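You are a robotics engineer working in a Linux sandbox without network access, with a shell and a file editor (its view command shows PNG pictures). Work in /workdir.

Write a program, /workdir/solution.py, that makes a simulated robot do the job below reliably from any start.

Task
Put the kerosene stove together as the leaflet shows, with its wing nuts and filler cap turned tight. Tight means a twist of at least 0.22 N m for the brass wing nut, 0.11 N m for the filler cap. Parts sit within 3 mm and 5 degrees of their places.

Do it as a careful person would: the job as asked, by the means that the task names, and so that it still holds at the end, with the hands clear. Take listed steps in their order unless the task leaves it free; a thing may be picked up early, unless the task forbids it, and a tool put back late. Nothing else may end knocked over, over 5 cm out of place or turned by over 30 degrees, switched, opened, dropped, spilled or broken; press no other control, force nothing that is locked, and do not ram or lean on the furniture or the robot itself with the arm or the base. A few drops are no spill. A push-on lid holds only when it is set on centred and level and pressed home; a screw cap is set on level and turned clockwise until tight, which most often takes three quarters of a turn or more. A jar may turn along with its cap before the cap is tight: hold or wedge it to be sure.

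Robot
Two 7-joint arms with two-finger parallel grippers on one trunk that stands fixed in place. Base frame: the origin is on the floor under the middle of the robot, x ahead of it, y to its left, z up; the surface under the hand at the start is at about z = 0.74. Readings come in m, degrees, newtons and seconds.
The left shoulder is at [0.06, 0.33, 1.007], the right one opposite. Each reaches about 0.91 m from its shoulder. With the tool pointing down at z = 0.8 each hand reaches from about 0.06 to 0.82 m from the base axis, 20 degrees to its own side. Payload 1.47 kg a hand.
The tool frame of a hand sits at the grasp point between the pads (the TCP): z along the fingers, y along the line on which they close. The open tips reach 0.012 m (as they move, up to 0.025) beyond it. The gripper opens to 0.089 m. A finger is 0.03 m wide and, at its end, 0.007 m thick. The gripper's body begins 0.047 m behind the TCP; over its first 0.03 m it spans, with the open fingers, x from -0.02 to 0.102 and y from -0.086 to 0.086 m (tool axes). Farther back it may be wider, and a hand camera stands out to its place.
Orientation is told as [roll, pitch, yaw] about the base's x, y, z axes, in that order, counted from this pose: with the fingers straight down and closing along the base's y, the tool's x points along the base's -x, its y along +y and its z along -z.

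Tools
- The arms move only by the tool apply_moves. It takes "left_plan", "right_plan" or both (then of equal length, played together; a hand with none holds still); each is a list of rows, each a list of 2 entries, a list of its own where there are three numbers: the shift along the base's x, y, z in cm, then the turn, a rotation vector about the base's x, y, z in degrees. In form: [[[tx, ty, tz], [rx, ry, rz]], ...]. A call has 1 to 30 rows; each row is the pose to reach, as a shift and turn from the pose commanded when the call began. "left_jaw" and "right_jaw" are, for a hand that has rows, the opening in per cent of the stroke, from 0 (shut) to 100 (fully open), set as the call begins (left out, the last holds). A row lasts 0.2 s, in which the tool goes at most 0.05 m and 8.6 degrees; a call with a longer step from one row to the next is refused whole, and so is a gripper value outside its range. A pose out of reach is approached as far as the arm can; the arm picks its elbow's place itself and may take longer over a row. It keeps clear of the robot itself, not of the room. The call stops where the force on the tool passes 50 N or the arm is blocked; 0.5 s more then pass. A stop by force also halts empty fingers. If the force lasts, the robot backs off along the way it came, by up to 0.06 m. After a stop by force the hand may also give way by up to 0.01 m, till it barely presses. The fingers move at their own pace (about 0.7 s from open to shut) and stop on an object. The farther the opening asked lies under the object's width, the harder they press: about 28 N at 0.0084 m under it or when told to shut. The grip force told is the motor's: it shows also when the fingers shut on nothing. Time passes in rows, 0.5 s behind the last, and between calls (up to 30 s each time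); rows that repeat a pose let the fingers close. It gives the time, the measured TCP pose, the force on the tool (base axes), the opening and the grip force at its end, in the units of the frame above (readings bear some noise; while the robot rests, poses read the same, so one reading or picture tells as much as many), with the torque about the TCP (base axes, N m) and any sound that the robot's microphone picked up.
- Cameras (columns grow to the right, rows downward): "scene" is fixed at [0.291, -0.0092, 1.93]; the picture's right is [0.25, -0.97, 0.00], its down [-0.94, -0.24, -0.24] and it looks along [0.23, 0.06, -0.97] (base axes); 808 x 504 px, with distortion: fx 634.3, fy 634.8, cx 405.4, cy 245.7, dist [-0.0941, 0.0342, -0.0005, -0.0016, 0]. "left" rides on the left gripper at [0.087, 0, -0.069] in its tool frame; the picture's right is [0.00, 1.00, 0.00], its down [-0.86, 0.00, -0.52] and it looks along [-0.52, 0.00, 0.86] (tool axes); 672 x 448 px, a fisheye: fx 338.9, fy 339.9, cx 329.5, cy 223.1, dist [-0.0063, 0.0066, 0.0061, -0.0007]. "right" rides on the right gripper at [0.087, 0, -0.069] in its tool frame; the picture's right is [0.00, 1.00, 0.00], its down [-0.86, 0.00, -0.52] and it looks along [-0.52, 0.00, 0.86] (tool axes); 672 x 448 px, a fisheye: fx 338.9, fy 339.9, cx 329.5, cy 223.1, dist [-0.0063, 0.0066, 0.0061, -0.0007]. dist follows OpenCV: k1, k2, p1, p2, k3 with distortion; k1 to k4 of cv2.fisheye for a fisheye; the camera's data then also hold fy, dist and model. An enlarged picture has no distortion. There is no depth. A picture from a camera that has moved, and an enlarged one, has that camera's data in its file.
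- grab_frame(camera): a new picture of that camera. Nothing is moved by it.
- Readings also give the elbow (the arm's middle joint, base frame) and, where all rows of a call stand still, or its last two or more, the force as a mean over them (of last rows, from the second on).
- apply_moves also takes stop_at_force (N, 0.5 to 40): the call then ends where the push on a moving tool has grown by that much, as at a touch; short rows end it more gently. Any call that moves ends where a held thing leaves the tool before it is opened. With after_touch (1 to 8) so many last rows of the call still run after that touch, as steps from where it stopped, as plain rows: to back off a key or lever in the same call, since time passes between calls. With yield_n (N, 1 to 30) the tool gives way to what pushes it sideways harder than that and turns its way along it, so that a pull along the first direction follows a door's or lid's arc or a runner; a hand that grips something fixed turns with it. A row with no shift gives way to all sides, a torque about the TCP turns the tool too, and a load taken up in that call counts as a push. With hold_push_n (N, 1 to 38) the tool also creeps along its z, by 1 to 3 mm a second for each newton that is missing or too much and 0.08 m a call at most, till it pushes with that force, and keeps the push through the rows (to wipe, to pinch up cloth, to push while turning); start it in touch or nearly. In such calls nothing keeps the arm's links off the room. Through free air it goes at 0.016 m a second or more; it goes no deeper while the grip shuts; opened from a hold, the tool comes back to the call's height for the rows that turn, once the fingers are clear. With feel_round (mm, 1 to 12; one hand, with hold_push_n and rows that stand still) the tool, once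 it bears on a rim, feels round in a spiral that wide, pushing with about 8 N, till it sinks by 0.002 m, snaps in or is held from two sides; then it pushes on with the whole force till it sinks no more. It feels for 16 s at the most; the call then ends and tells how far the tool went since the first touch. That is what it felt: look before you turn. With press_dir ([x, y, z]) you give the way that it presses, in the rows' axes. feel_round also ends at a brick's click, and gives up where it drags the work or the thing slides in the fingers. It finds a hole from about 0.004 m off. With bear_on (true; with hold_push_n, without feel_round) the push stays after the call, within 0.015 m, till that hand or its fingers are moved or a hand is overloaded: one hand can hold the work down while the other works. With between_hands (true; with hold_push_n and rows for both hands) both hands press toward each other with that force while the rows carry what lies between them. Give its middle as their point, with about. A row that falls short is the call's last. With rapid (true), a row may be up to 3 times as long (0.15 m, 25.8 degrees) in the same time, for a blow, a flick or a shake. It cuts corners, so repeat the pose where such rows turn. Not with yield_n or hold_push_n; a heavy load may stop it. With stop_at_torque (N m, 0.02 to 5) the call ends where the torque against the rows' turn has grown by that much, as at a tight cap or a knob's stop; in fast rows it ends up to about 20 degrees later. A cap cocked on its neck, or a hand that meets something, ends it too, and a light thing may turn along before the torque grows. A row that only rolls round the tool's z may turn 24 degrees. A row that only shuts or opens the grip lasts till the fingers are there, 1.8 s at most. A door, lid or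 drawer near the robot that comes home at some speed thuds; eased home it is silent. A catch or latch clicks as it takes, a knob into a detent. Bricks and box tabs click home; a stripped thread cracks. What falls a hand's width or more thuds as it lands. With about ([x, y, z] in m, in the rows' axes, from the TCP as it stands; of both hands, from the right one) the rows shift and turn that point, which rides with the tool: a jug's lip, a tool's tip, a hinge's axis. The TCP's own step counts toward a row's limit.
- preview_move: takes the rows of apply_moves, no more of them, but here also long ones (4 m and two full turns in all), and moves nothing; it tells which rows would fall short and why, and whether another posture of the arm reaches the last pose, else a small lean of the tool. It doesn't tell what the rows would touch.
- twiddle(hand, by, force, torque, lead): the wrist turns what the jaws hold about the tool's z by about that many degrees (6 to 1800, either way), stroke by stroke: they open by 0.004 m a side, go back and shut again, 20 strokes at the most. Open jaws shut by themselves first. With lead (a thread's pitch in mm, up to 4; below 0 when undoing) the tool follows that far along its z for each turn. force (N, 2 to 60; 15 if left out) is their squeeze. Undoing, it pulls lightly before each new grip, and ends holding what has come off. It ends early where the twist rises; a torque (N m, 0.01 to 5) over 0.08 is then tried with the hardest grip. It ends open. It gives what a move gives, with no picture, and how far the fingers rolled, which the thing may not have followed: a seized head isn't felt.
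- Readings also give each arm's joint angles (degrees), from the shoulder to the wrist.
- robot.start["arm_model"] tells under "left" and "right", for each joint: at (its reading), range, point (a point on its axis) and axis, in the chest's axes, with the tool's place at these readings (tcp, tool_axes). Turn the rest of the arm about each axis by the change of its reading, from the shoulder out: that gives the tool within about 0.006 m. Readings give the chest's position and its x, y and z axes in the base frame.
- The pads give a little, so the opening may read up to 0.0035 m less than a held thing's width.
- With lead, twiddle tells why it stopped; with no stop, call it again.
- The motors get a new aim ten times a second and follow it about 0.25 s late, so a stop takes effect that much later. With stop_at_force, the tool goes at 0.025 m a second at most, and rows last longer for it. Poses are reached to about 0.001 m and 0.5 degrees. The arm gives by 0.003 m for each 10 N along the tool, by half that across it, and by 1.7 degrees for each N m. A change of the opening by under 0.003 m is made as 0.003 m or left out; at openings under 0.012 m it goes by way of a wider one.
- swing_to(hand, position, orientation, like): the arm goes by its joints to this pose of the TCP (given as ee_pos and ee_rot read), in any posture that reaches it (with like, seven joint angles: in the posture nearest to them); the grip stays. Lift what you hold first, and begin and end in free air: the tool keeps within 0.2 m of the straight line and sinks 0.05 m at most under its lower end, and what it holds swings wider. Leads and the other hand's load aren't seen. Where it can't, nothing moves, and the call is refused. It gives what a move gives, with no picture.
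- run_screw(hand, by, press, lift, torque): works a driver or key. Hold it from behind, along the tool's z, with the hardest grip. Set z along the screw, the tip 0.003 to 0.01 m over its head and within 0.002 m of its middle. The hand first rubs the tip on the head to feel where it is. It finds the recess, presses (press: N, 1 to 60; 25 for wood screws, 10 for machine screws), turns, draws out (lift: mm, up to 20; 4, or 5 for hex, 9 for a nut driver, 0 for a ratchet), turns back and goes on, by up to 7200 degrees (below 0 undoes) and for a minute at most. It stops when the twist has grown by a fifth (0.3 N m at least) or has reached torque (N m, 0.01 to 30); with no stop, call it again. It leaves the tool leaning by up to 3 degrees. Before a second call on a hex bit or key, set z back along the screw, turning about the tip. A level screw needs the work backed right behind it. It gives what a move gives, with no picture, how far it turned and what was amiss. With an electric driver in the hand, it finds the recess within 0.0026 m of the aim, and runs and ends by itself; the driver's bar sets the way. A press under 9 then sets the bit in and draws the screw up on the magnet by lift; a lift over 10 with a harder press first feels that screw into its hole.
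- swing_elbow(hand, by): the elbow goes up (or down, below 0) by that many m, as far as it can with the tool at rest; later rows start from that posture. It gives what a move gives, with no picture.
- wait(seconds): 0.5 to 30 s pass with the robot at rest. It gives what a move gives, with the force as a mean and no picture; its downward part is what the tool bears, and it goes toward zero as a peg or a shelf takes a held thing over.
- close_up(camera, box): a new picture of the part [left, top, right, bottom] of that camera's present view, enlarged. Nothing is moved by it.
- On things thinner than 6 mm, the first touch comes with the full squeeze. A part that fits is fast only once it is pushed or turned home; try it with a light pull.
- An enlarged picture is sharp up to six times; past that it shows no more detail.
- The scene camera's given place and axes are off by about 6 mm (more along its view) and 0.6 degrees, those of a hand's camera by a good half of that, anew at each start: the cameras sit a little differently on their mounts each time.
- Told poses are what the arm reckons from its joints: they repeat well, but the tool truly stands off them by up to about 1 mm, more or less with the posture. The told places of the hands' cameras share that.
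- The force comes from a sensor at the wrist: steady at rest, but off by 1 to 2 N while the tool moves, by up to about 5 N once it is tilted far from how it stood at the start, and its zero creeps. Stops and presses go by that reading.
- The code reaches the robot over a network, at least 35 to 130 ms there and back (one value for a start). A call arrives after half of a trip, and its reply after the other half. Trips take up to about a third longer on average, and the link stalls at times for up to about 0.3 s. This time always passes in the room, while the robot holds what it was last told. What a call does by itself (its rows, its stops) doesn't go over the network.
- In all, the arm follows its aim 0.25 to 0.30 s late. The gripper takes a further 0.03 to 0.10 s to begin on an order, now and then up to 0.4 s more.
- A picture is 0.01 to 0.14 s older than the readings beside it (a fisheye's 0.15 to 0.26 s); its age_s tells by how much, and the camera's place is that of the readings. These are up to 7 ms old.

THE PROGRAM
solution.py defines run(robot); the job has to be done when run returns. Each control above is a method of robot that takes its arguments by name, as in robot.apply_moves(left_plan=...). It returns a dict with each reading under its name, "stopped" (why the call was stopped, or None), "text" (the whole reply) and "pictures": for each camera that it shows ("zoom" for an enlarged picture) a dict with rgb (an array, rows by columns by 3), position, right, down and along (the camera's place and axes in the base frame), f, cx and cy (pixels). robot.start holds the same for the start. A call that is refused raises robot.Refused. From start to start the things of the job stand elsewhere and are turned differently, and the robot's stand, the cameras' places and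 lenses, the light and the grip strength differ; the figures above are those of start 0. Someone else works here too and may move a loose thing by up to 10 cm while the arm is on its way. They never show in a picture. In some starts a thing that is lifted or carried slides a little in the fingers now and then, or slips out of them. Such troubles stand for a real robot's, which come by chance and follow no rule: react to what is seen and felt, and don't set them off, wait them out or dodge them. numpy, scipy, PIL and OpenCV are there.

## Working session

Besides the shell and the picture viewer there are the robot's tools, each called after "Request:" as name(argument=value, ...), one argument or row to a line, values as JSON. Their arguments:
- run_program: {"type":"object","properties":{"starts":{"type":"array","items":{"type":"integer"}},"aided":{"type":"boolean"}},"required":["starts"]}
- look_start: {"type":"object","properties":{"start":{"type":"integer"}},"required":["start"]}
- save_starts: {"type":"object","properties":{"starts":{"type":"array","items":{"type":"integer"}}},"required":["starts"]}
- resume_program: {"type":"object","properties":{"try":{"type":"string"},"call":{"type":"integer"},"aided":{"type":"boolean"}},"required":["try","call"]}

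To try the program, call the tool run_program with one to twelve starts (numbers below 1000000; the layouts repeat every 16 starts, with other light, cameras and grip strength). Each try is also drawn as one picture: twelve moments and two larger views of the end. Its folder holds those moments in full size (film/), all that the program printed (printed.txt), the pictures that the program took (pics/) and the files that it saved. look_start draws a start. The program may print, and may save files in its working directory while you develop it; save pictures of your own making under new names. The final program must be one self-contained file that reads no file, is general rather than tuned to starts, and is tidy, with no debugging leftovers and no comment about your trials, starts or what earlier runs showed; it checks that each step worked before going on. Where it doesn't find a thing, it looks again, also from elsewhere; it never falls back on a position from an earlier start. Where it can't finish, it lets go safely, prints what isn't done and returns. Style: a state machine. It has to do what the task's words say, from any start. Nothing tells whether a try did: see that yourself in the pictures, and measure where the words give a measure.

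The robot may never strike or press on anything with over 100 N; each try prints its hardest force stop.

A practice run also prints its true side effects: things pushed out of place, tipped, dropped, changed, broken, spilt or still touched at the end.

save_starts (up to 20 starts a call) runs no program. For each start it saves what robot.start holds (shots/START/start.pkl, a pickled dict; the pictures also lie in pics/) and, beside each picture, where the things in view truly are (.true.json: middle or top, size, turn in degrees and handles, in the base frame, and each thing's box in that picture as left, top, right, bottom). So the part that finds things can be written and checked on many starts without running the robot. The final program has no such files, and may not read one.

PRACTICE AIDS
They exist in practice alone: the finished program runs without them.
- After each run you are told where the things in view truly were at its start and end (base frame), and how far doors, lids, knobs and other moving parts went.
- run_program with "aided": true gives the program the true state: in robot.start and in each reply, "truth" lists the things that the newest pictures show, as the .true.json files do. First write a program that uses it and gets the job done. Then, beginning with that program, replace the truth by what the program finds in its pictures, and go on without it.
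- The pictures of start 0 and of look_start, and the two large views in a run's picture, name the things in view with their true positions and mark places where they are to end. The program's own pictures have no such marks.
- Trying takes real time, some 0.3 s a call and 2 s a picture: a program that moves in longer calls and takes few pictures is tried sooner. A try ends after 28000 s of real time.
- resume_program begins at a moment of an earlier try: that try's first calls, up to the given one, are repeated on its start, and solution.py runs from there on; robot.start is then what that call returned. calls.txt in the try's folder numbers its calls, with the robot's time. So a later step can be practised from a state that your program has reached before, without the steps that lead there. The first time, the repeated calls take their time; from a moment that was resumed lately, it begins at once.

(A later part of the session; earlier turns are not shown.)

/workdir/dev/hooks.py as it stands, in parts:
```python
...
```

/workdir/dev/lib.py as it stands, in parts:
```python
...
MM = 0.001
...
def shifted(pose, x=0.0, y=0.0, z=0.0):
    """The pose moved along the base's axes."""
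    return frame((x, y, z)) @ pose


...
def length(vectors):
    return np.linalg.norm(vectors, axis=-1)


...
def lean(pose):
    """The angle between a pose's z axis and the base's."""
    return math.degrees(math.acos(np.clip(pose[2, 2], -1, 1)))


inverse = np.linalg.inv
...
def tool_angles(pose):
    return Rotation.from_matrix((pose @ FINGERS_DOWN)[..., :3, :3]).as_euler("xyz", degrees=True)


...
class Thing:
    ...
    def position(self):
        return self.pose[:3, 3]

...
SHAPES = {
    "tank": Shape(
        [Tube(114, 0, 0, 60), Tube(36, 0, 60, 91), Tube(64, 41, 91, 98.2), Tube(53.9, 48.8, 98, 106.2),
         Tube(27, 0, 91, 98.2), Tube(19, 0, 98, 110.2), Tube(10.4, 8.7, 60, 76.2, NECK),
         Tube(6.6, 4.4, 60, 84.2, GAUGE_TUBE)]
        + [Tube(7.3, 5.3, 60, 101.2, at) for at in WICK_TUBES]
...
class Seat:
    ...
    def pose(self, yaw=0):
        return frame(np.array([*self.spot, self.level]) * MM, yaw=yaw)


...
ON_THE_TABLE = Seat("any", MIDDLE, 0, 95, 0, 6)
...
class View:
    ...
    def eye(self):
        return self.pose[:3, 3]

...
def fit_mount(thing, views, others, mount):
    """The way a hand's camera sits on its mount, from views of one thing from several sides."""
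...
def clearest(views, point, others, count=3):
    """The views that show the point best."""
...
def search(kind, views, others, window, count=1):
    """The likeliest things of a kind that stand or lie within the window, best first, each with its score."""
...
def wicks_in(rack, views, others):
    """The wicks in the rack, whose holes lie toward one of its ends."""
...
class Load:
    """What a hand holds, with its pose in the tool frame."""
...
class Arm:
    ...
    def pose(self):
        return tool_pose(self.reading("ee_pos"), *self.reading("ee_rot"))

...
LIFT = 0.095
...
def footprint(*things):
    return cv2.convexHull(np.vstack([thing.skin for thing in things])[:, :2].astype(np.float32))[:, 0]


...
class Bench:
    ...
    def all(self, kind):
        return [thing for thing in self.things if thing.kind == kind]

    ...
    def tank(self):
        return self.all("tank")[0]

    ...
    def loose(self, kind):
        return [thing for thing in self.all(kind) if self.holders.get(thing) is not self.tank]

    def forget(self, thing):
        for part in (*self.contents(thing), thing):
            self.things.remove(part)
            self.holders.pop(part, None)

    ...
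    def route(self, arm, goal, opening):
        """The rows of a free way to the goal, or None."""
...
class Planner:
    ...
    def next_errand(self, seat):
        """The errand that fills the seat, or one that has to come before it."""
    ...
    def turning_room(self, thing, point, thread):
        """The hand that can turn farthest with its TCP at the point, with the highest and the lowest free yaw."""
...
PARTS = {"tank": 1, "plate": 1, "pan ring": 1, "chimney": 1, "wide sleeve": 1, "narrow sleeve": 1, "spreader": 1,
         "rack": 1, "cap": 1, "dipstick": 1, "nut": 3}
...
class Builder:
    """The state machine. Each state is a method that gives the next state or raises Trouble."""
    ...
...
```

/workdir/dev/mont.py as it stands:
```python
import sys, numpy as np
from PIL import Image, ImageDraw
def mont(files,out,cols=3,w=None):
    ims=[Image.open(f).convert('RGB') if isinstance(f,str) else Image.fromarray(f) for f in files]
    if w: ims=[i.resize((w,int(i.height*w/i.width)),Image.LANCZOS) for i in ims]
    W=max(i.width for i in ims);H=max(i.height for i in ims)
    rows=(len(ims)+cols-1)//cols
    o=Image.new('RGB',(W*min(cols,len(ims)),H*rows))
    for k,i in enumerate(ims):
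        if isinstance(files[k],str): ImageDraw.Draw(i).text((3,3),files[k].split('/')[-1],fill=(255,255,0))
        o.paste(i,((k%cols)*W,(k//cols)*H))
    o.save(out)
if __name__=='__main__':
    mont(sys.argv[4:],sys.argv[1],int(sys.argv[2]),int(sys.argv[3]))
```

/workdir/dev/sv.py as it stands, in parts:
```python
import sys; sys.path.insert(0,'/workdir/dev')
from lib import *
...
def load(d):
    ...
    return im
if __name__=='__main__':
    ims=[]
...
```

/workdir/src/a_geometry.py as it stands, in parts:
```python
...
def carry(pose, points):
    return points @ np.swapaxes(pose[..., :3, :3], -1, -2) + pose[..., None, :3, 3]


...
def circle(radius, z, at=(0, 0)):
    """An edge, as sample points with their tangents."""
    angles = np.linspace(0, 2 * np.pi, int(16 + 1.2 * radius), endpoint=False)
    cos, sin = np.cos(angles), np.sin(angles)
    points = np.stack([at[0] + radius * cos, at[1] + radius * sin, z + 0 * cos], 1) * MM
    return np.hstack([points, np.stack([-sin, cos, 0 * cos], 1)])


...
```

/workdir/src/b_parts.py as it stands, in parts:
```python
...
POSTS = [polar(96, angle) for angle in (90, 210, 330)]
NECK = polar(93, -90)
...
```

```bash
    def calibrate(self, arm, views):
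        """Finds how the hand's camera sits on its mount from views of the tank from several sides."""
        tank = self.bench.tank
        poses, leans = self.bench.viewpoints(arm, tank.middle, (0.26, 0.32))
        poses = poses[(leans < 52) & (poses[:, 2, 3] > HEADROOM)]
        close = []
        if len(poses):
            turns = Rotation.from_matrix(poses[:, :3, :3])
            spins = arm.joints(poses)[0][:, 6]
            chosen = [int(np.argmin(spins))]
            for _ in range(3):
                chosen.append(int(np.argmax(np.min([(turns * turns[index].inv()).magnitude() for index in chosen], 0))))
            for index in sorted(set(chosen), key=lambda index: spins[index]):
                self.bench.travel(arm, poses[index])
                close.append(arm.look(edges_of(tank)))
        pose, mount, match = fit_mount(tank, close + clearest(views, tank.middle + (0, 0, 0.01), []), [], arm.mount)
        if match.share < SEEN:
            raise Trouble(f"the {arm.side} camera doesn't show the tank clearly")
        tank.pose, arm.mount = pose, mount
        for view in views:
            view.pose = view.told @ mount

    def missing(self):
        return [kind for kind, count in PARTS.items() if len(self.bench.all(kind)) < count]

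    def discover(self, views, window):
        """Adds the missing parts that the views show within the window."""
        for kind in self.missing():
            for score, thing in search(kind, views, self.bench.things, window, PARTS[kind] - len(self.bench.all(kind))):
                if score >= FOUND:
                    self.bench.things.append(thing)
                    for wick in wicks_in(thing, views, self.bench.things) if kind == "rack" else ():
                        self.bench.things.append(wick)
                        self.bench.holders[wick] = thing

    def seek(self):
        """Looks for missing parts: round the place where one was last seen, then over the whole table."""
        place, self.last_seen = self.last_seen, None
        if place is not None:
            views = []
            for arm, pose in self.outlooks(np.r_[place[:2], TABLE]):
                self.bench.travel(arm, pose, STROKE)
                views.append(arm.look())
            self.discover(views, around(place, 0.2))
        if self.missing():
            self.discover([view for arm in self.arms for view in self.scan(arm)], WORKSPACE)
        return State.PLAN

    def outlooks(self, point):
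        """Three poses of the nearer hand that show the point from above and from different sides."""
        arm = min(self.arms, key=lambda arm: length(arm.shoulder - point))
        poses, leans = self.bench.viewpoints(arm, point, (0.32, 0.4))
        poses = poses[leans < max(35, leans.min(initial=90) + 10)]
        eyes, chosen = (poses @ CAMERA)[:, :3, 3], []
        for _ in range(min(3, len(poses))):
            apart = np.min([length(eyes - eyes[index]) for index in chosen] or [-length(eyes - point)], 0)
            chosen.append(int(np.argmax(apart)))
        return [(arm, poses[index]) for index in chosen]

    def relocate(self, thing, view):
        """Searches the view for a thing that isn't where it was; tells whether it was found."""
        others = self.bench.others(thing, *self.bench.contents(thing), *(arm.load.thing for arm in self.arms if arm.load))
        found = search(thing.kind, [view], others, around(thing.position, 0.13))
        if not found or found[0][0] < FOUND + 0.1:
            return False
        pose = found[0][1].pose
        if thing.shape.period:
            turn = bearing(pose[:3, 0]) - bearing(thing.pose[:3, 0])
            pose = pose @ frame(yaw=wrap(turn, thing.shape.period) - turn)
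        self.bench.put(thing, pose)
        return True

    def review(self, view, point):
        """Checks the things round the point against the view; tells whether one of them stands elsewhere."""
        moved = False
        for thing in self.bench.others(*self.bench.holders, *(arm.load.thing for arm in self.arms if arm.load)):
            others, before = self.bench.others(thing), thing.position
            if length(before[:2] - point[:2]) < 0.12 + thing.shape.radius and view.inside(view.project(thing.middle)):
                match = fit(thing, [view], others, reaches=COARSE)[1]
                if match.share < SEEN and self.relocate(thing, view):
                    moved |= length(thing.position - before) > 5 * MM
        return moved

    def lose(self, thing):
        self.last_seen = thing.position
        self.bench.forget(thing)

    # Moving parts

    def plan(self):
        if not self.seats or self.setbacks >= PATIENCE:
            return State.FINISH
        if self.placed:
            return State.TIGHTEN
        if not self.bench.loose(self.seats[0].kind):
            print(f"Looking again for the {self.seats[0].kind}.")
            self.setbacks += 1
            return State.SEEK
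        self.errand = self.planner.next_errand(self.seats[0])
        if self.errand.seat is not ON_THE_TABLE:
            self.errand.goal = inverse(self.bench.tank.pose) @ self.errand.goal
        self.misses = 0
        return State.FETCH

    @property
    def target(self):
        """Where the errand's part is to go; a seat goes along with the tank."""
        return self.errand.goal if self.errand.seat is ON_THE_TABLE else self.bench.tank.pose @ self.errand.goal

    def fetch(self):
        """Takes the hand over the part and looks where it really is."""
        thing, arm, grip = self.errand.thing, self.errand.arm, self.errand.grip
        self.bench.travel(arm, shifted(thing.pose @ grip.pose, z=LIFT), grip.opening)
        if self.review(arm.look(), thing.position):
            return State.PLAN
        pose, match = fit_on_table(thing, [arm.look(edges_of(thing))], self.bench.others(thing), COARSE)
        if match.share < SEEN:
            self.lose(thing)
            raise Trouble(f"the {thing.kind} isn't where it was")
        shift, turn = step_between(thing.pose, pose)
        self.bench.put(thing, pose)
        return State.PICK if length(shift) < 6 * MM and length(turn) < 12 else State.PLAN

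    def pick(self):
        thing, arm, grip = self.errand.thing, self.errand.arm, self.errand.grip
        goal = thing.pose @ grip.pose
        arm.settle(shifted(goal, z=LIFT))
        if thing.kind == "plate":
            arm.touch(shifted(goal, z=-5 * MM))
            arm.go(shifted(arm.aim, z=fingertip(grip.width) - fingertip(arm.opening) + 0.3 * MM))
        else:
            arm.touch(goal)
        if arm.aim[2, 3] > goal[2, 3] + 2.5 * MM:
            raise Trouble(f"the hand met something on its way down to the {thing.kind}")
        arm.set_jaws(0)
        held = inverse(arm.pose) @ thing.pose
        held[1, 3] = inverse(grip.pose)[1, 3]
        arm.load = Load(thing, held, grip)
        if not arm.holding:
            arm.load = None
            raise Trouble(f"the fingers didn't close on the {thing.kind}")
        if thing.kind in ("tank", "rack"):
            return State.SLIDE
        stopped = arm.follow([shifted(arm.aim, z=LIFT * share) for share in (0.05, 0.15, 0.3, 0.5, 0.75, 1, 1)])
        if stopped or not arm.holding:
            if not arm.holding:
                arm.load = None
            raise Trouble(f"the {thing.kind} didn't come up with the hand")
        self.bench.holders.pop(thing, None)
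        return State.AIM

    def slide(self):
        """Draws the tank or the rack along the table."""
        thing, arm = self.errand.thing, self.errand.arm
        load, arm.load = arm.load, None
        shift = self.target[:2, 3] - thing.position[:2]
        stopped = arm.go(shifted(arm.aim, *shift), step=5 * MM, stop_at_force=25)
        self.bench.put(thing, frame((*(arm.pose @ load.pose)[:2, 3] - thing.position[:2], 0)) @ thing.pose)
        arm.set_jaws(load.grip.opening)
        arm.rise(LIFT)
        pose, match = fit_on_table(thing, [arm.look(edges_of(thing))], self.bench.others(thing), COARSE)
        if match.share >= SEEN:
            self.bench.put(thing, pose)
        if stopped:
            raise Trouble(f"the {thing.kind} wouldn't slide ({stopped})")
        return State.PLAN

    def aim(self):
        """Carries the part over its place, and looks how it sits in the fingers and where the tank stands."""
        thing, arm, seat, tank = self.errand.thing, self.errand.arm, self.errand.seat, self.bench.tank
        clear = max(seat.hover, 236 - seat.level) if seat is not ON_THE_TABLE else seat.hover
        heights = np.linspace(clear, seat.hover, 8) * MM
        above = [shifted(self.target @ inverse(arm.load.pose), z=height) for height in heights]
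        self.bench.travel(arm, next((pose for pose in above if arm.room(pose) > 2), above[-1]))
        thing.pose = arm.pose @ arm.load.pose
        view = arm.look()
        if seat is not ON_THE_TABLE:
            pose, match = fit(tank, [view], self.bench.others(tank), reaches=COARSE)
            if match.share < SEEN:
                if not self.relocate(tank, view):
                    raise Trouble("the tank isn't where it was")
                raise Trouble("the tank was moved")
            self.bench.put(tank, pose)
            self.bench.move(arm, shifted(self.target @ inverse(arm.load.pose), z=seat.hover * MM))
        thing.pose = arm.pose @ arm.load.pose
        mouth = edges_of(thing.at(shifted(self.target, z=seat.entry * MM)))
        view = arm.look(np.vstack([edges_of(thing), mouth]))
        self.look_at_load(arm, view)
        if seat is not ON_THE_TABLE:
            self.look_at_tank(view)
        return State.INSERT

    def look_at_load(self, arm, view):
        """Notes how the part sits in the fingers: as it was taken unless the view shows that it has slid."""
        thing, others = arm.load.thing, self.bench.others(arm.load.thing)
        pads = arm.pose @ frame((0, 0, fingertip(arm.opening) - 6 * MM))
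        pose, match = fit(thing, [view], others, (0.7 * MM, 0.5 * MM, 0.5 * MM, 1.5, 1.5, 1), pads)
        shift, turn = step_between(thing.pose, pose)
        if match.share < 0.55 or length(shift) > 2.5 * MM or length(turn) > 3:
            starts = [pads @ frame((x * MM, 0, z * MM), pitch=pitch) @ inverse(pads) @ thing.pose
                      for x, z in ((0, 0), (0, 5), (-4, 0), (4, 0)) for pitch in (0, -8, 8, -16, 16)]
            slid, better = best_fit(thing, starts, [view], others, (2 * MM, 0.5 * MM, 3 * MM, 2, 8, 2), pads, COARSE)
            if better.share > match.share:
                pose, match = slid, better
        if match.share < SEEN or not arm.holding:
            raise Trouble(f"the {thing.kind} isn't to be seen in the fingers")
        thing.pose, arm.load.pose = pose, inverse(arm.pose) @ pose

    def look_at_tank(self, view):
        tank = self.bench.tank
        pose, match = fit(tank, [view], self.bench.others(tank), (2 * MM, 2 * MM, 0.1 * MM, 0.03, 0.03, 0.1))
        if match.share >= SEEN:
            self.bench.put(tank, pose)

    def insert(self):
        """Lowers the part by feel; where it lands on a rim, tries again a little to the side."""
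        thing, arm, seat = self.errand.thing, self.errand.arm, self.errand.seat
        home = self.target @ inverse(arm.load.pose)
        if self.planner.effort(arm, shifted(home, z=(seat.drop or 0) * MM)[None], arm.opening, 0, [])[0] == np.inf:
            raise Trouble(f"the {thing.kind} sits so askew that the hand can't set it right")
        for peck in carry(frame(yaw=arm.yaw), np.c_[PECKS, 0 * PECKS[:, 0]]):
            arm.settle(shifted(home, *peck[:2], (seat.entry + 6) * MM))
            touched = arm.touch(shifted(home, *peck[:2], (-3 if seat.drop is None else seat.drop) * MM))
            if not arm.holding:
                raise Trouble(f"the {thing.kind} slipped out of the fingers")
            if not touched or arm.pose[2, 3] - home[2, 3] < seat.inside * MM:
                return State.RELEASE
            arm.go(shifted(arm.aim, z=home[2, 3] + (seat.entry + 6) * MM - arm.aim[2, 3]), step=0.015)
        raise Trouble(f"the {thing.kind} doesn't go into its place")

    def release(self):
        """Lets go, and looks whether the part sits in its place."""
        thing, arm, seat = self.errand.thing, self.errand.arm, self.errand.seat
        arm.set_jaws(arm.load.grip.release)
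        arm.load = None
        thing.pose = shifted(self.target, z=seat.thread.slack * MM if seat.thread else 0)
        arm.rise(min(0.06, (seat.hover - (seat.drop or 0)) * MM))
        if seat is ON_THE_TABLE:
            return State.PLAN
        spread = (0.7 * MM, 0.7 * MM, 3 * MM, 1.5, 1.5, 5)
        pose, match = fit(thing, [arm.look(edges_of(thing))], self.bench.others(thing), spread, reaches=COARSE)
        shift = step_between(thing.pose, pose)[0]
        if match.share < SEEN or length(shift[:2]) > 2.5 * MM or abs(shift[2]) > (8 if seat.thread else 3) * MM:
            print(f"DOUBT {thing.kind}")
        self.bench.holders[thing] = self.bench.tank
        if seat.thread:
            self.placed = thing
        else:
            self.tick_off()
        return State.PLAN

    def tick_off(self):
        print(f"Done: {self.seats.pop(0).kind}.")
        self.placed, self.setbacks = None, 0

    # Screwing

    def tighten(self):
        """Screws the cap or a nut down stroke by stroke until the wrist feels that it is tight."""
        thing, seat, tank = self.placed, self.seats[0], self.bench.tank
        thread = seat.thread
        tips = thread.tips * MM + fingertip(8 * MM if thread.winged else 2 * thing.shape.radius)

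        def tool(yaw, rise=0.0):
            return tool_pose(thing.position + (0, 0, tips + rise), yaw=yaw)

        def first_yaw():
            return high - (high - bearing(thing.pose[:3, 0])) % 180 if thread.winged else high

        arm, high, low = self.planner.turning_room(thing, tool(0, 2 * MM)[:3, 3], thread)
        self.bench.travel(arm, tool(first_yaw(), 0.02), thread.wide * MM)
        self.look_at_tank(arm.look(edges_of(thing) + np.resize([[0.02], [-0.02]], (len(thing.shape.edges), 1))))
        clearing = 2.5 * MM if thread.winged else 0
        arm.settle(tool(first_yaw(), 0.02))
        if arm.touch(tool(first_yaw(), clearing)):
            raise Trouble(f"the hand met something on its way down to the {thing.kind}")
        home, zero, turned, stroke = (tank.pose @ seat.pose())[2, 3], arm.reading("wrist_torque")[2], 0, 0
        while turned < 360 * (thread.slack / thread.pitch + 3):
            start = first_yaw()
            arm.set_jaws(thread.shut * MM)
            if thread.winged and (stroke % 4 == 0 or thing.position[2] < home + 1.5 * MM):
                arm.touch(tool(start, -6 * MM), 3)
                thing.pose = shifted(thing.pose, z=arm.pose[2, 3] - tool(start, -0.7 * MM)[2, 3])
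            near_home = thing.position[2] < home + 1.5 * MM or not thread.winged
            tight, angle = self.screw_in(arm, tool(start, 0 if thread.winged else -0.5 * MM), min(start - low, 190),
                                         11 if near_home else 22, zero + thread.torque)
            arm.set_jaws(thread.wide * MM)
            sunk = min(thread.pitch * MM * angle / 360, max(0.0, thing.position[2] - home))
            thing.pose = frame(thing.position - (0, 0, sunk), yaw=start - angle + 9)
            if tight:
                arm.rise(0.04)
                if thing.position[2] > home + 3 * MM:
                    raise Trouble(f"the {thing.kind} jams before it is down")
                self.tick_off()
                return State.PLAN
            if arm.roll(tool(start - angle, clearing), start - angle - first_yaw(), 22):
                raise Trouble(f"the hand was stopped while turning back over the {thing.kind}")
            turned, stroke = turned + max(angle, 30), stroke + 1
        raise Trouble(f"the {thing.kind} turns without getting tight")

    @staticmethod
    def screw_in(arm, start, limit, pace, torque):
        """Turns clockwise, in small steps once the twist grows; gives whether it got tight, and the angle turned."""
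        angle, slack = 0.0, 0
        while angle < limit - 1:
            if slack:
                step, options = min(3, limit - angle), {}
            else:
                step, options = limit - angle, {"stop_at_torque": 0.1}
            stopped = arm.roll(start @ frame(yaw=angle), step, pace, **options)
            if length(arm.reading("ft_force")) > 25 or (stopped and not options and angle == 0):
                raise Trouble("the hand is blocked while turning")
            angle += (wrap(tool_angles(start)[2] - angle - step / 2 - arm.yaw) + step / 2) if stopped else step
            twist_felt = arm.reading("wrist_torque")[2]
            if twist_felt >= torque:
                return True, angle
            slack = 5 if twist_felt > 0.1 or (stopped and options) else max(0, slack - 1)
        return False, angle

    # Getting out of trouble

    def recover(self):
        """Takes the hands away from the work, and tries the errand again or puts the part down."""
        for arm in self.arms:
            if arm.load and not arm.holding:
                arm.load.thing.pose = arm.pose @ arm.load.pose
                self.lose(arm.load.thing)
                arm.load = None
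            if not arm.load and not arm.is_at(arm.rest_pose):
                arm.set_jaws(min(STROKE, arm.opening + 10 * MM))
            if arm.aim[2, 3] < HEADROOM + 0.1:
                arm.rise(0.06)
        if not self.bench.things:
            return State.SURVEY
        arm = next((arm for arm in self.arms if arm.load), None)
        if not arm:
            return State.SEEK if self.last_seen is not None else State.PLAN
        if arm.twisted:
            self.bench.park(arm)
        self.misses += 1
        if self.setbacks >= PATIENCE or (self.misses >= 2 and arm.load.thing.kind != "wick"):
            self.errand = self.planner.set_down(arm) or self.errand
        return State.AIM

    def finish(self):
        """Lets go of whatever is still held, takes the hands clear and tells what isn't done."""
        for arm in self.arms:
            try:
                if arm.load:
                    arm.touch(shifted(arm.aim, z=TABLE - arm.aim[2, 3]))
                    arm.set_jaws(arm.load.grip.release)
                    arm.load = None
                    arm.rise(LIFT)
                self.bench.park(arm)
            except Trouble as trouble:
                print(f"Setback: {trouble}.")
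        left = ", ".join(seat.kind for seat in self.seats)
        print(f"Not done: {left}." if left else "The stove is put together.")
        return State.END


def run(robot):
    Builder(robot).run()
E
cat > dev/hooks.py <<'E'


# ---- development hooks
import pickle as _pk, time as _time, sys as _sys, os as _os, builtins as _bi, traceback as _tb
np.set_printoptions(precision=4,suppress=True,linewidth=170)
_log=open('log.txt','w',buffering=1); _n=[0]; _t0=_time.time(); _B=[None]
def log(*a): _bi.print(*a,file=_log)
def print(*a):
    log('>>',*a)
    if not a[0].startswith('Done'): _bi.print(f'#{_n[0]}',*a)
def mm(p): return (np.asarray(p)*1000).round(1)
_call=Link.call
def _f(v,d=1,k=1): return ','.join(f'{x*k:.{d}f}' for x in v)
def _logged(self,control,**k):
    r=_call(self,control,**k); _n[0]+=1
    if control in('grab_frame','close_up'): return r
    side='left' if 'left_plan' in k or k.get('hand')=='left' else 'right' if 'right_plan' in k or k.get('hand')=='right' else getattr(self,'side','left'); self.side=side
    g=lambda n:r.get(f'{side}_{n}')
    opts=' '.join(f"{a.split('_')[-1]}={b:.3g}" if isinstance(b,float) else f"{a.split('_')[-1]}={b}" for a,b in k.items() if 'plan' not in a and a not in('like','position','orientation','hand'))
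    st=(r['stopped'] or ''); st=st.split('): ')[-1][:26] if st else ''
    log(f"#{_n[0]} t{r['time']:.0f} {side[0]}{len(k.get(side+'_plan',[])) or control} {opts} P{_f(g('ee_pos'),1,1000)} R{_f(g('ee_rot'))} F{_f(g('ft_force'))} T{_f(g('wrist_torque'),2)} w{g('width')*1000:.1f}/{g('grip_force'):.0f} {st}",*[f'SOUND {v}' for a,v in r.items() if 'sound' in a],'| q',_f(g('joint angles'),0))
    return r
Link.call=_logged
def overlay(name,v,things,others=(),scale=1):
    im=cv2.resize(v.rgb,None,fx=scale,fy=scale,interpolation=cv2.INTER_CUBIC)
    for t in things:
        e=v.visible_edges(t,[o for o in others if o is not t])
        for u in v.project(carry(t.pose,e[:,:3])): cv2.circle(im,tuple((((u+0.5)*scale-0.5)*16).round().astype(int).tolist()),12,(0,255,255),-1,cv2.LINE_AA,4)
    cv2.imwrite(f'o{_n[0]:04d}_{name.replace(" ","_")}.jpg',im[...,::-1])
class _P(_pk.Pickler):
    def persistent_id(s,o):
        if isinstance(o,type) and globals().get(o.__name__) is o and o.__module__==Link.__module__: return ('c',o.__name__)
        if isinstance(o,Shape):
            for k,v in SHAPES.items():
                if v is o: return ('s',k)
        if isinstance(o,Seat): return ('l',(LEAFLET+[ON_THE_TABLE]).index(o))
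        if o is s.robot: return ('r',0)
        if isinstance(o,np.ndarray) and o.size>50000: return ('n',0)
class _U(_pk.Unpickler):
    def persistent_load(s,p): return globals()[p[1]] if p[0]=='c' else SHAPES[p[1]] if p[0]=='s' else (LEAFLET+[ON_THE_TABLE])[p[1]] if p[0]=='l' else None if p[0]=='n' else s.robot
def save(b,name):
    with open(f'{name}.pkl','wb') as f:
        p=_P(f); p.robot=b.link.robot; p.dump((b,_n[0]))
def restore(path,robot):
    u=_U(open('/workdir/runs/'+path+'.pkl','rb')); u.robot=robot
    b,_n[0]=u.load(); b.link.readings.update(robot.start); _B[0]=b
    for a in b.arms:
        if length(a.aim[:3,3]-a.pose[:3,3])>0.003: log('REPLAY DIVERGED',desc(a.aim),desc(a.pose)); a.aim=a.pose
    return b
def desc(p): return f"[{_f(p[:3,3],1,1000)} | {_f(Rotation.from_matrix(p[:3,:3]).as_euler('xyz',degrees=True))}]"
Match.__repr__=lambda m:f'M({m.share:.2f},{m.count})'
def shot(a,name,half=0.045,z=0.02):
    v=a.look(carry(a.pose,np.array([[0,-half,z],[0,half,z]]))); cv2.imwrite(f's{_n[0]:04d}_{name}.jpg',v.rgb[...,::-1]); return v
def _state(name):
    f=getattr(Builder,name)
    def g(self):
        _B[0]=self; c=_time.process_time()
        if name=='plan': save(self,f'p{_n[0]:04d}')
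        log('==',name,self.seats[0].kind if self.seats else '',f'real {_time.time()-_t0:.0f}')
        r=f(self); e=self.errand
        if name=='plan' and r is State.FETCH: log('  errand',e.thing.kind,e.arm.side,'seat' if e.seat is not ON_THE_TABLE else 'RELAY '+desc(e.goal),f'{e.effort:.1f}',_f(tool_angles(e.thing.pose@e.grip.pose),0),'->',_f(tool_angles(self.target@e.grip.pose),0),f'cpu {_time.process_time()-c:.0f}')
        return r
    setattr(Builder,name,g)
for _s in State:
    if _s is not State.END: _state(_s.value)
_depth=[0]; _solve=solve; _x=[None]
def solve(*a):
    r=_solve(*a); _x[0]=r[0]; return r
def _traced(name):
    f=globals()[name]
    def g(thing,*a,**k):
        _depth[0]+=1
        try: r=f(thing,*a,**k)
        finally: _depth[0]-=1
        if not _depth[0]:
            who=_sys._getframe(1).f_code.co_name
            if name=='search': log('  search',who,thing,[(round(s,2),desc(t.pose)) for s,t in r])
            elif name=='fit_mount': log('  mount',desc(r[0]),desc(r[1]),r[2])
            elif name!='wicks_in':
                views=a[1] if name=='best_fit' else a[0]; d=step_between(thing.pose,r[0]); R=np.eye(3)
                if who=='look_at_load': R=views[0].hand.pose[:3,:3]
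                log(f'  {name} {who} {thing.kind} {r[1]} d{_f(d[0]@R,1,1000)} r{_f(d[1]@R)} s{_x[0][6]*100:.1f}')
                if who!='review' or r[1].share<SEEN: overlay(f'{who}_{thing.kind}',views[0],[thing.at(r[0])],_B[0].bench.others(thing))
        return r
    globals()[name]=g
for _s in ('fit','best_fit','fit_on_table','search','fit_mount','wicks_in'): _traced(_s)
E
dev/build.sh dev/hooks.py; python -c "import ast;ast.parse(open('solution.py').read())"; python -m pyflakes dev/lib.py 2>&1 | head
```

```text
python3.13: No module named pyflakes
```

```bash
cd /workdir && cat > dev/lay2.py <<'E'
from sv import *
for s in map(int,sys.argv[1:]):
    V,T=load(f'runs/014_start{s}'); W=((0.16,-0.62),(0.92,0.74))
    (sc,tank),=search('tank',V,[],W)
    for vs in (V[:5],V[5:]):
        p,m,ma=fit_mount(tank,clearest(vs,tank.position+(0,0,.1),[],5),[],np.eye(4))
        for v in vs: v.pose=v.told@m
        if vs[0] is V[0]: tank.pose=p
    things=[tank]
    for k,n in list(PARTS.items())[1:]:
        things+=[t for sc,t in search(k,V,things,W,n)]
    rack=[t for t in things if t.kind=='rack'][0]
    ws=wicks_in(rack,V,things); things+=ws
    print(s,[round(1000*min(length(w.position[:2]-t['centre'][:2]) for t in T if 'wick' in t['name']),1).item() for w in ws])
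    pickle.dump([(t.kind,t.pose) for t in things],open(f'dev/layout{s-16}.pk','wb'))
E
cat > dev/mock.py <<'E'
# offline planning bench: ideal arms
import sys, pickle, json, time, os
sys.path.insert(0,'/workdir/dev')
from lib import *
np.set_printoptions(precision=3,suppress=True,linewidth=170)
class Fake:
    class Refused(Exception): pass
    def __init__(s,start): s.start=start
def put(b,a,pose,w=None):
    a.aim=pose; b.link.readings[a.side+'_ee_pos']=pose[:3,3]; b.link.readings[a.side+'_ee_rot']=tool_angles(pose)
    if w is not None: b.link.readings[a.side+'_width']=w
def layout(s):
    b=Builder(Fake(pickle.load(open(f'/workdir/shots/0/start.pkl','rb')))); B=b.bench
    B.things=[Thing(k,SHAPES[k],p) for k,p in pickle.load(open(f'/workdir/dev/layout{s}.pk','rb'))]
    for w in B.all('wick'): B.holders[w]=B.all('rack')[0]
    for a in b.arms: put(b,a,a.rest_pose)
    B.outline=footprint(*B.things)
    return b
def play(b,name):
    B=b.bench; out=[]; cpu=0; n=0
    while b.seats and n<40:
        seat=b.seats[0]; t0=time.time(); n+=1
        try: e=b.planner.next_errand(seat)
        except Trouble as t: out.append(f'FAIL {t}'); b.seats.pop(0); [B.forget(x) for x in B.loose(seat.kind)[:1]]; continue
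        a,th=e.arm,e.thing; t1=time.time()-t0
        for o in b.arms:
            if o is not a: put(b,o,o.rest_pose)
        h=shifted(th.pose@e.grip.pose,z=LIFT); r1=B.route(a,h,e.grip.opening); put(b,a,h,e.grip.width)
        a.load=Load(th,inverse(e.grip.pose),e.grip); h2=shifted(e.goal@e.grip.pose,z=e.seat.hover*MM); r2=B.route(a,h2,e.grip.width) if th.kind not in('tank','rack') else 1; a.load=None
        put(b,a,h2,e.grip.release); d=length(e.goal[:2,3]-th.position[:2]); B.put(th,e.goal); B.holders.pop(th,None)
        tilt=180-lean(h)
        o=f"{th.kind[:4]}:{a.side[0]}{e.effort:.1f}"+(f"/{tilt:.0f}°" if tilt>2 else '')+('' if r1 is not None and r2 is not None else ' NOROUTE')+(f' cpu{t1:.0f}' if t1>3 else '')
        if e.seat is ON_THE_TABLE: o=f'[{o} by {d*1000:.0f}]'
        else:
            B.holders[th]=B.tank; b.seats.pop(0)
            if seat.thread:
                try: a,hi,lo=b.planner.turning_room(th,th.position+(0,0,(seat.thread.slack+seat.thread.tips+2)*MM+0.024),seat.thread); o+=f'({a.side[0]}{hi-lo:.0f})'
                except Trouble as t: o+=' FAIL turn'
        out.append(o)
    print(name,' '.join(out),flush=True)
if __name__=='__main__':
    for s in map(int,sys.argv[1:]): play(layout(s),s)
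E
(python dev/lay2.py 16 17 18 19 20 21 & python dev/lay2.py 22 23 24 25 26 27; wait); (timeout 500 python dev/mock.py 0 1 2 3 4 5 & timeout 500 python dev/mock.py 6 7 8 9 10 11; wait)
```

```text
22 [2.1, 2.0, 2.1, 2.1, 2.2, 2.4]
23 [3.0, 1.9, 1.9, 2.0, 2.0, 2.0]
24 [1.1, 0.7, 1.5, 1.2, 1.0, 1.0]
25 [2.2, 2.1, 2.1, 2.1, 2.1, 2.1]
26 [19.9, 13.6, 13.3, 13.3, 13.0, 12.9]
27 [2.9, 3.0, 3.1, 3.2, 2.7, 2.7]
16 [1.2, 1.3, 1.3, 1.4, 1.3, 1.5]
17 [0.6, 0.4, 0.5, 0.5, 0.4, 0.5]
18 [1.2, 0.8, 1.4, 2.0, 1.6, 2.2]
19 [2.3, 2.7, 2.1, 2.5, 3.0, 3.3]
20 [3.6, 3.6, 3.5, 3.5, 3.4, 3.4]
21 [3.1, 2.3, 2.8, 3.4, 2.6, 3.2]
6 wick:l0.9 wick:l1.0 wick:l1.0 wick:l1.0 wick:l1.0 wick:l1.1 dips:r4.8/25° cap:l0.6(r75) narr:r2.5/10° spre:r3.1/20° wide:l2.8 chim:l1.5 plat:l0.0 nut:l4.6(l220) nut:l3.7(l220) nut:l7.2/30° NOROUTE(l220) pan :r2.4
0 wick:l1.0 wick:l1.3 wick:l1.5/10° wick:l1.7/10° wick:l1.9 wick:l1.7/10° dips:l3.6 cap:r0.3(r75) narr:l0.2 spre:r3.2/20° wide:r4.8/10° chim:l1.5 plat:l0.0 nut:l2.8(l220) nut:l2.9(l220) nut:l6.7/30° NOROUTE(l220) pan :l0.0
1 wick:r3.1/10° wick:r2.1/10° wick:r1.5/10° wick:r0.9 wick:r0.8 wick:r0.8 FAIL no hand can bring the dipstick to its place cap:l1.0(l75) narr:r0.5 spre:r3.1/20° wide:r3.0 chim:l1.5 plat:l0.0 nut:r2.0(r220) nut:l3.7 NOROUTE(r220) nut:l4.4/20° NOROUTE(l220) pan :r0.0
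2 [tank:l0.3 by 45] wick:l1.0 wick:l1.0 wick:l1.0 wick:l0.9 wick:l0.9 wick:l0.9 dips:l3.7 cap:l2.4 NOROUTE(l70) narr:r2.9/20° spre:r3.2/20° wide:r4.6/10° chim:l1.5 plat:l0.0 nut:l2.7(l220) nut:l4.2(l220) nut:r7.1/30° NOROUTE(l220) [pan :r0.0 by 165] pan :l0.0
3 FAIL the tank is out of reach and can't be drawn nearer FAIL the tank is out of reach and can't be drawn nearer FAIL the tank is out of reach and can't be drawn nearer FAIL the tank is out of reach and can't be drawn nearer FAIL the tank is out of reach and can't be drawn nearer FAIL the tank is out of reach and can't be drawn nearer FAIL the tank is out of reach and can't be drawn nearer FAIL the tank is out of reach and can't be drawn nearer FAIL the tank is out of reach and can't be drawn nearer FAIL the tank is out of reach and can't be drawn nearer FAIL the tank is out of reach and can't be drawn nearer FAIL the tank is out of reach and can't be drawn nearer FAIL the tank is out of reach and can't be drawn nearer FAIL the tank is out of reach and can't be drawn nearer FAIL the tank is out of reach and can't be drawn nearer FAIL the tank is out of reach and can't be drawn nearer FAIL the tank is out of reach and can't be drawn nearer
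4 wick:l2.2 wick:l2.3 wick:l2.4 wick:r2.3/10° wick:r1.4/10° wick:r1.2 [rack:r2.3/10° by 20] dips:l4.7 cap:l1.3(r75) narr:r0.2 spre:r1.7/10° wide:r2.0 chim:l1.5 plat:l0.0 nut:r4.4/10°(l220) nut:r4.5/10°(l220) FAIL no hand can bring the nut to its place pan :r0.0
5 wick:l1.8/10° wick:l2.0 wick:l2.1 wick:l2.2 wick:l2.2 wick:l1.8/10° dips:r6.9/35° cap:l1.3(l70) narr:r0.3 spre:r0.4 wide:r2.4 chim:r1.5 [nut:l6.0/30° by 161] [nut:l3.1/10° by 164] plat:l0.0 nut:l1.5(l220) nut:r1.5(l220) nut:l1.7(l220) pan :r0.0
7 [nut:r0.0 by 549] FAIL the tank is out of reach and can't be drawn nearer FAIL the tank is out of reach and can't be drawn nearer FAIL the tank is out of reach and can't be drawn nearer FAIL the tank is out of reach and can't be drawn nearer FAIL the tank is out of reach and can't be drawn nearer FAIL the tank is out of reach and can't be drawn nearer FAIL the tank is out of reach and can't be drawn nearer FAIL the tank is out of reach and can't be drawn nearer FAIL the tank is out of reach and can't be drawn nearer FAIL the tank is out of reach and can't be drawn nearer FAIL the tank is out of reach and can't be drawn nearer [chim:r0.0 by 52] FAIL the tank is out of reach and can't be drawn nearer FAIL the tank is out of reach and can't be drawn nearer FAIL the tank is out of reach and can't be drawn nearer FAIL the tank is out of reach and can't be drawn nearer FAIL the tank is out of reach and can't be drawn nearer [tank:l0.4 by 60] pan :r0.1
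8 wick:l1.5 wick:l1.6 wick:l1.6 wick:l1.5/10° wick:l1.4 wick:l1.2 [rack:l2.5 by 35] dips:l3.9 cap:r0.5(l70) narr:r0.4 spre:r1.7/10° wide:r1.4 chim:l1.5 plat:l0.0 nut:r1.5(r220) nut:l2.8(l220) FAIL no hand can bring the nut to its place pan :r0.0
9 wick:l0.8 wick:l0.9 wick:l0.9 wick:l1.0 wick:l1.0 wick:l1.0 dips:l2.6 cap:l1.5(l75) narr:r3.6/20° spre:r4.6/20° wide:l1.4 chim:l1.5 plat:l0.0 nut:l3.5(l220) nut:l3.3/10°(l220) nut:r6.6/20° NOROUTE(l220) pan :l0.6
10 wick:l1.7 wick:l1.7 wick:l1.7 wick:l1.5/10° wick:l1.4 wick:l1.2 dips:r3.3/15° cap:r0.9(l70) narr:r1.9 spre:r2.1/10° wide:l1.4 chim:l1.5 plat:l0.0 nut:l4.3(l220) nut:l4.4(l220) nut:r1.5(l220) pan :l0.3 NOROUTE
11 [cap:l0.0 by 92] [nut:r4.3/20° by 531] [nut:r3.1 by 369] [tank:l1.7/10° by 102] wick:l0.8 wick:l0.8 wick:l0.8 wick:l0.8 wick:l0.8 wick:l0.8 [rack:l0.1 by 35] dips:l4.7/14° cap:l0.4(l70) narr:r4.1/20° spre:r5.3/20° wide:l4.7/10° chim:l1.5 plat:l0.0 nut:l4.6(l220) nut:r7.4/30°(l220) nut:r3.7/10°(l220) FAIL no hand can bring the pan ring to its place
```

```bash
cd /workdir && cat > dev/map.py <<'E'
from mock import *
from mont import mont
def plot(b,name,extra=()):
    S=420; im=np.full((400,620,3),255,np.uint8); px=lambda p:np.round(np.c_[(0.8-np.atleast_2d(p)[:,1])*S,(0.95-np.atleast_2d(p)[:,0])*S]).astype(np.int32)
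    cv2.polylines(im,[px(b.bench.outline)],True,(200,200,200))
    for a in b.arms:
        c=tuple(px(a.shoulder)[0].tolist()); cv2.circle(im,c,4,(0,0,0),-1)
        for r in (0.22,0.665): cv2.circle(im,c,int(r*S),(150,200,255))
    for t in [*b.bench.things,*extra]:
        cv2.polylines(im,[px(footprint(t))],True,(200,0,0) if t.kind in('cap','dipstick') else (0,0,0))
        if t.kind!='wick': cv2.putText(im,t.kind[:4],tuple((px(t.position)[0]+(5,-5)).tolist()),0,0.35,(0,0,200))
    for p in [*POSTS,NECK]: cv2.circle(im,tuple(px(carry(b.bench.tank.pose,np.array([[*p,0]])*MM))[0].tolist()),3,(0,150,0) if p!=NECK else (200,150,0),-1)
    cv2.putText(im,str(name),(5,25),0,0.8,(0,0,0)); return im
if __name__=='__main__': mont([plot(layout(int(s)),s) for s in sys.argv[1:]],'/workdir/v/a.png',2)
E
python dev/map.py 1 3 4 7 8 11
```

```text
(no output)
```

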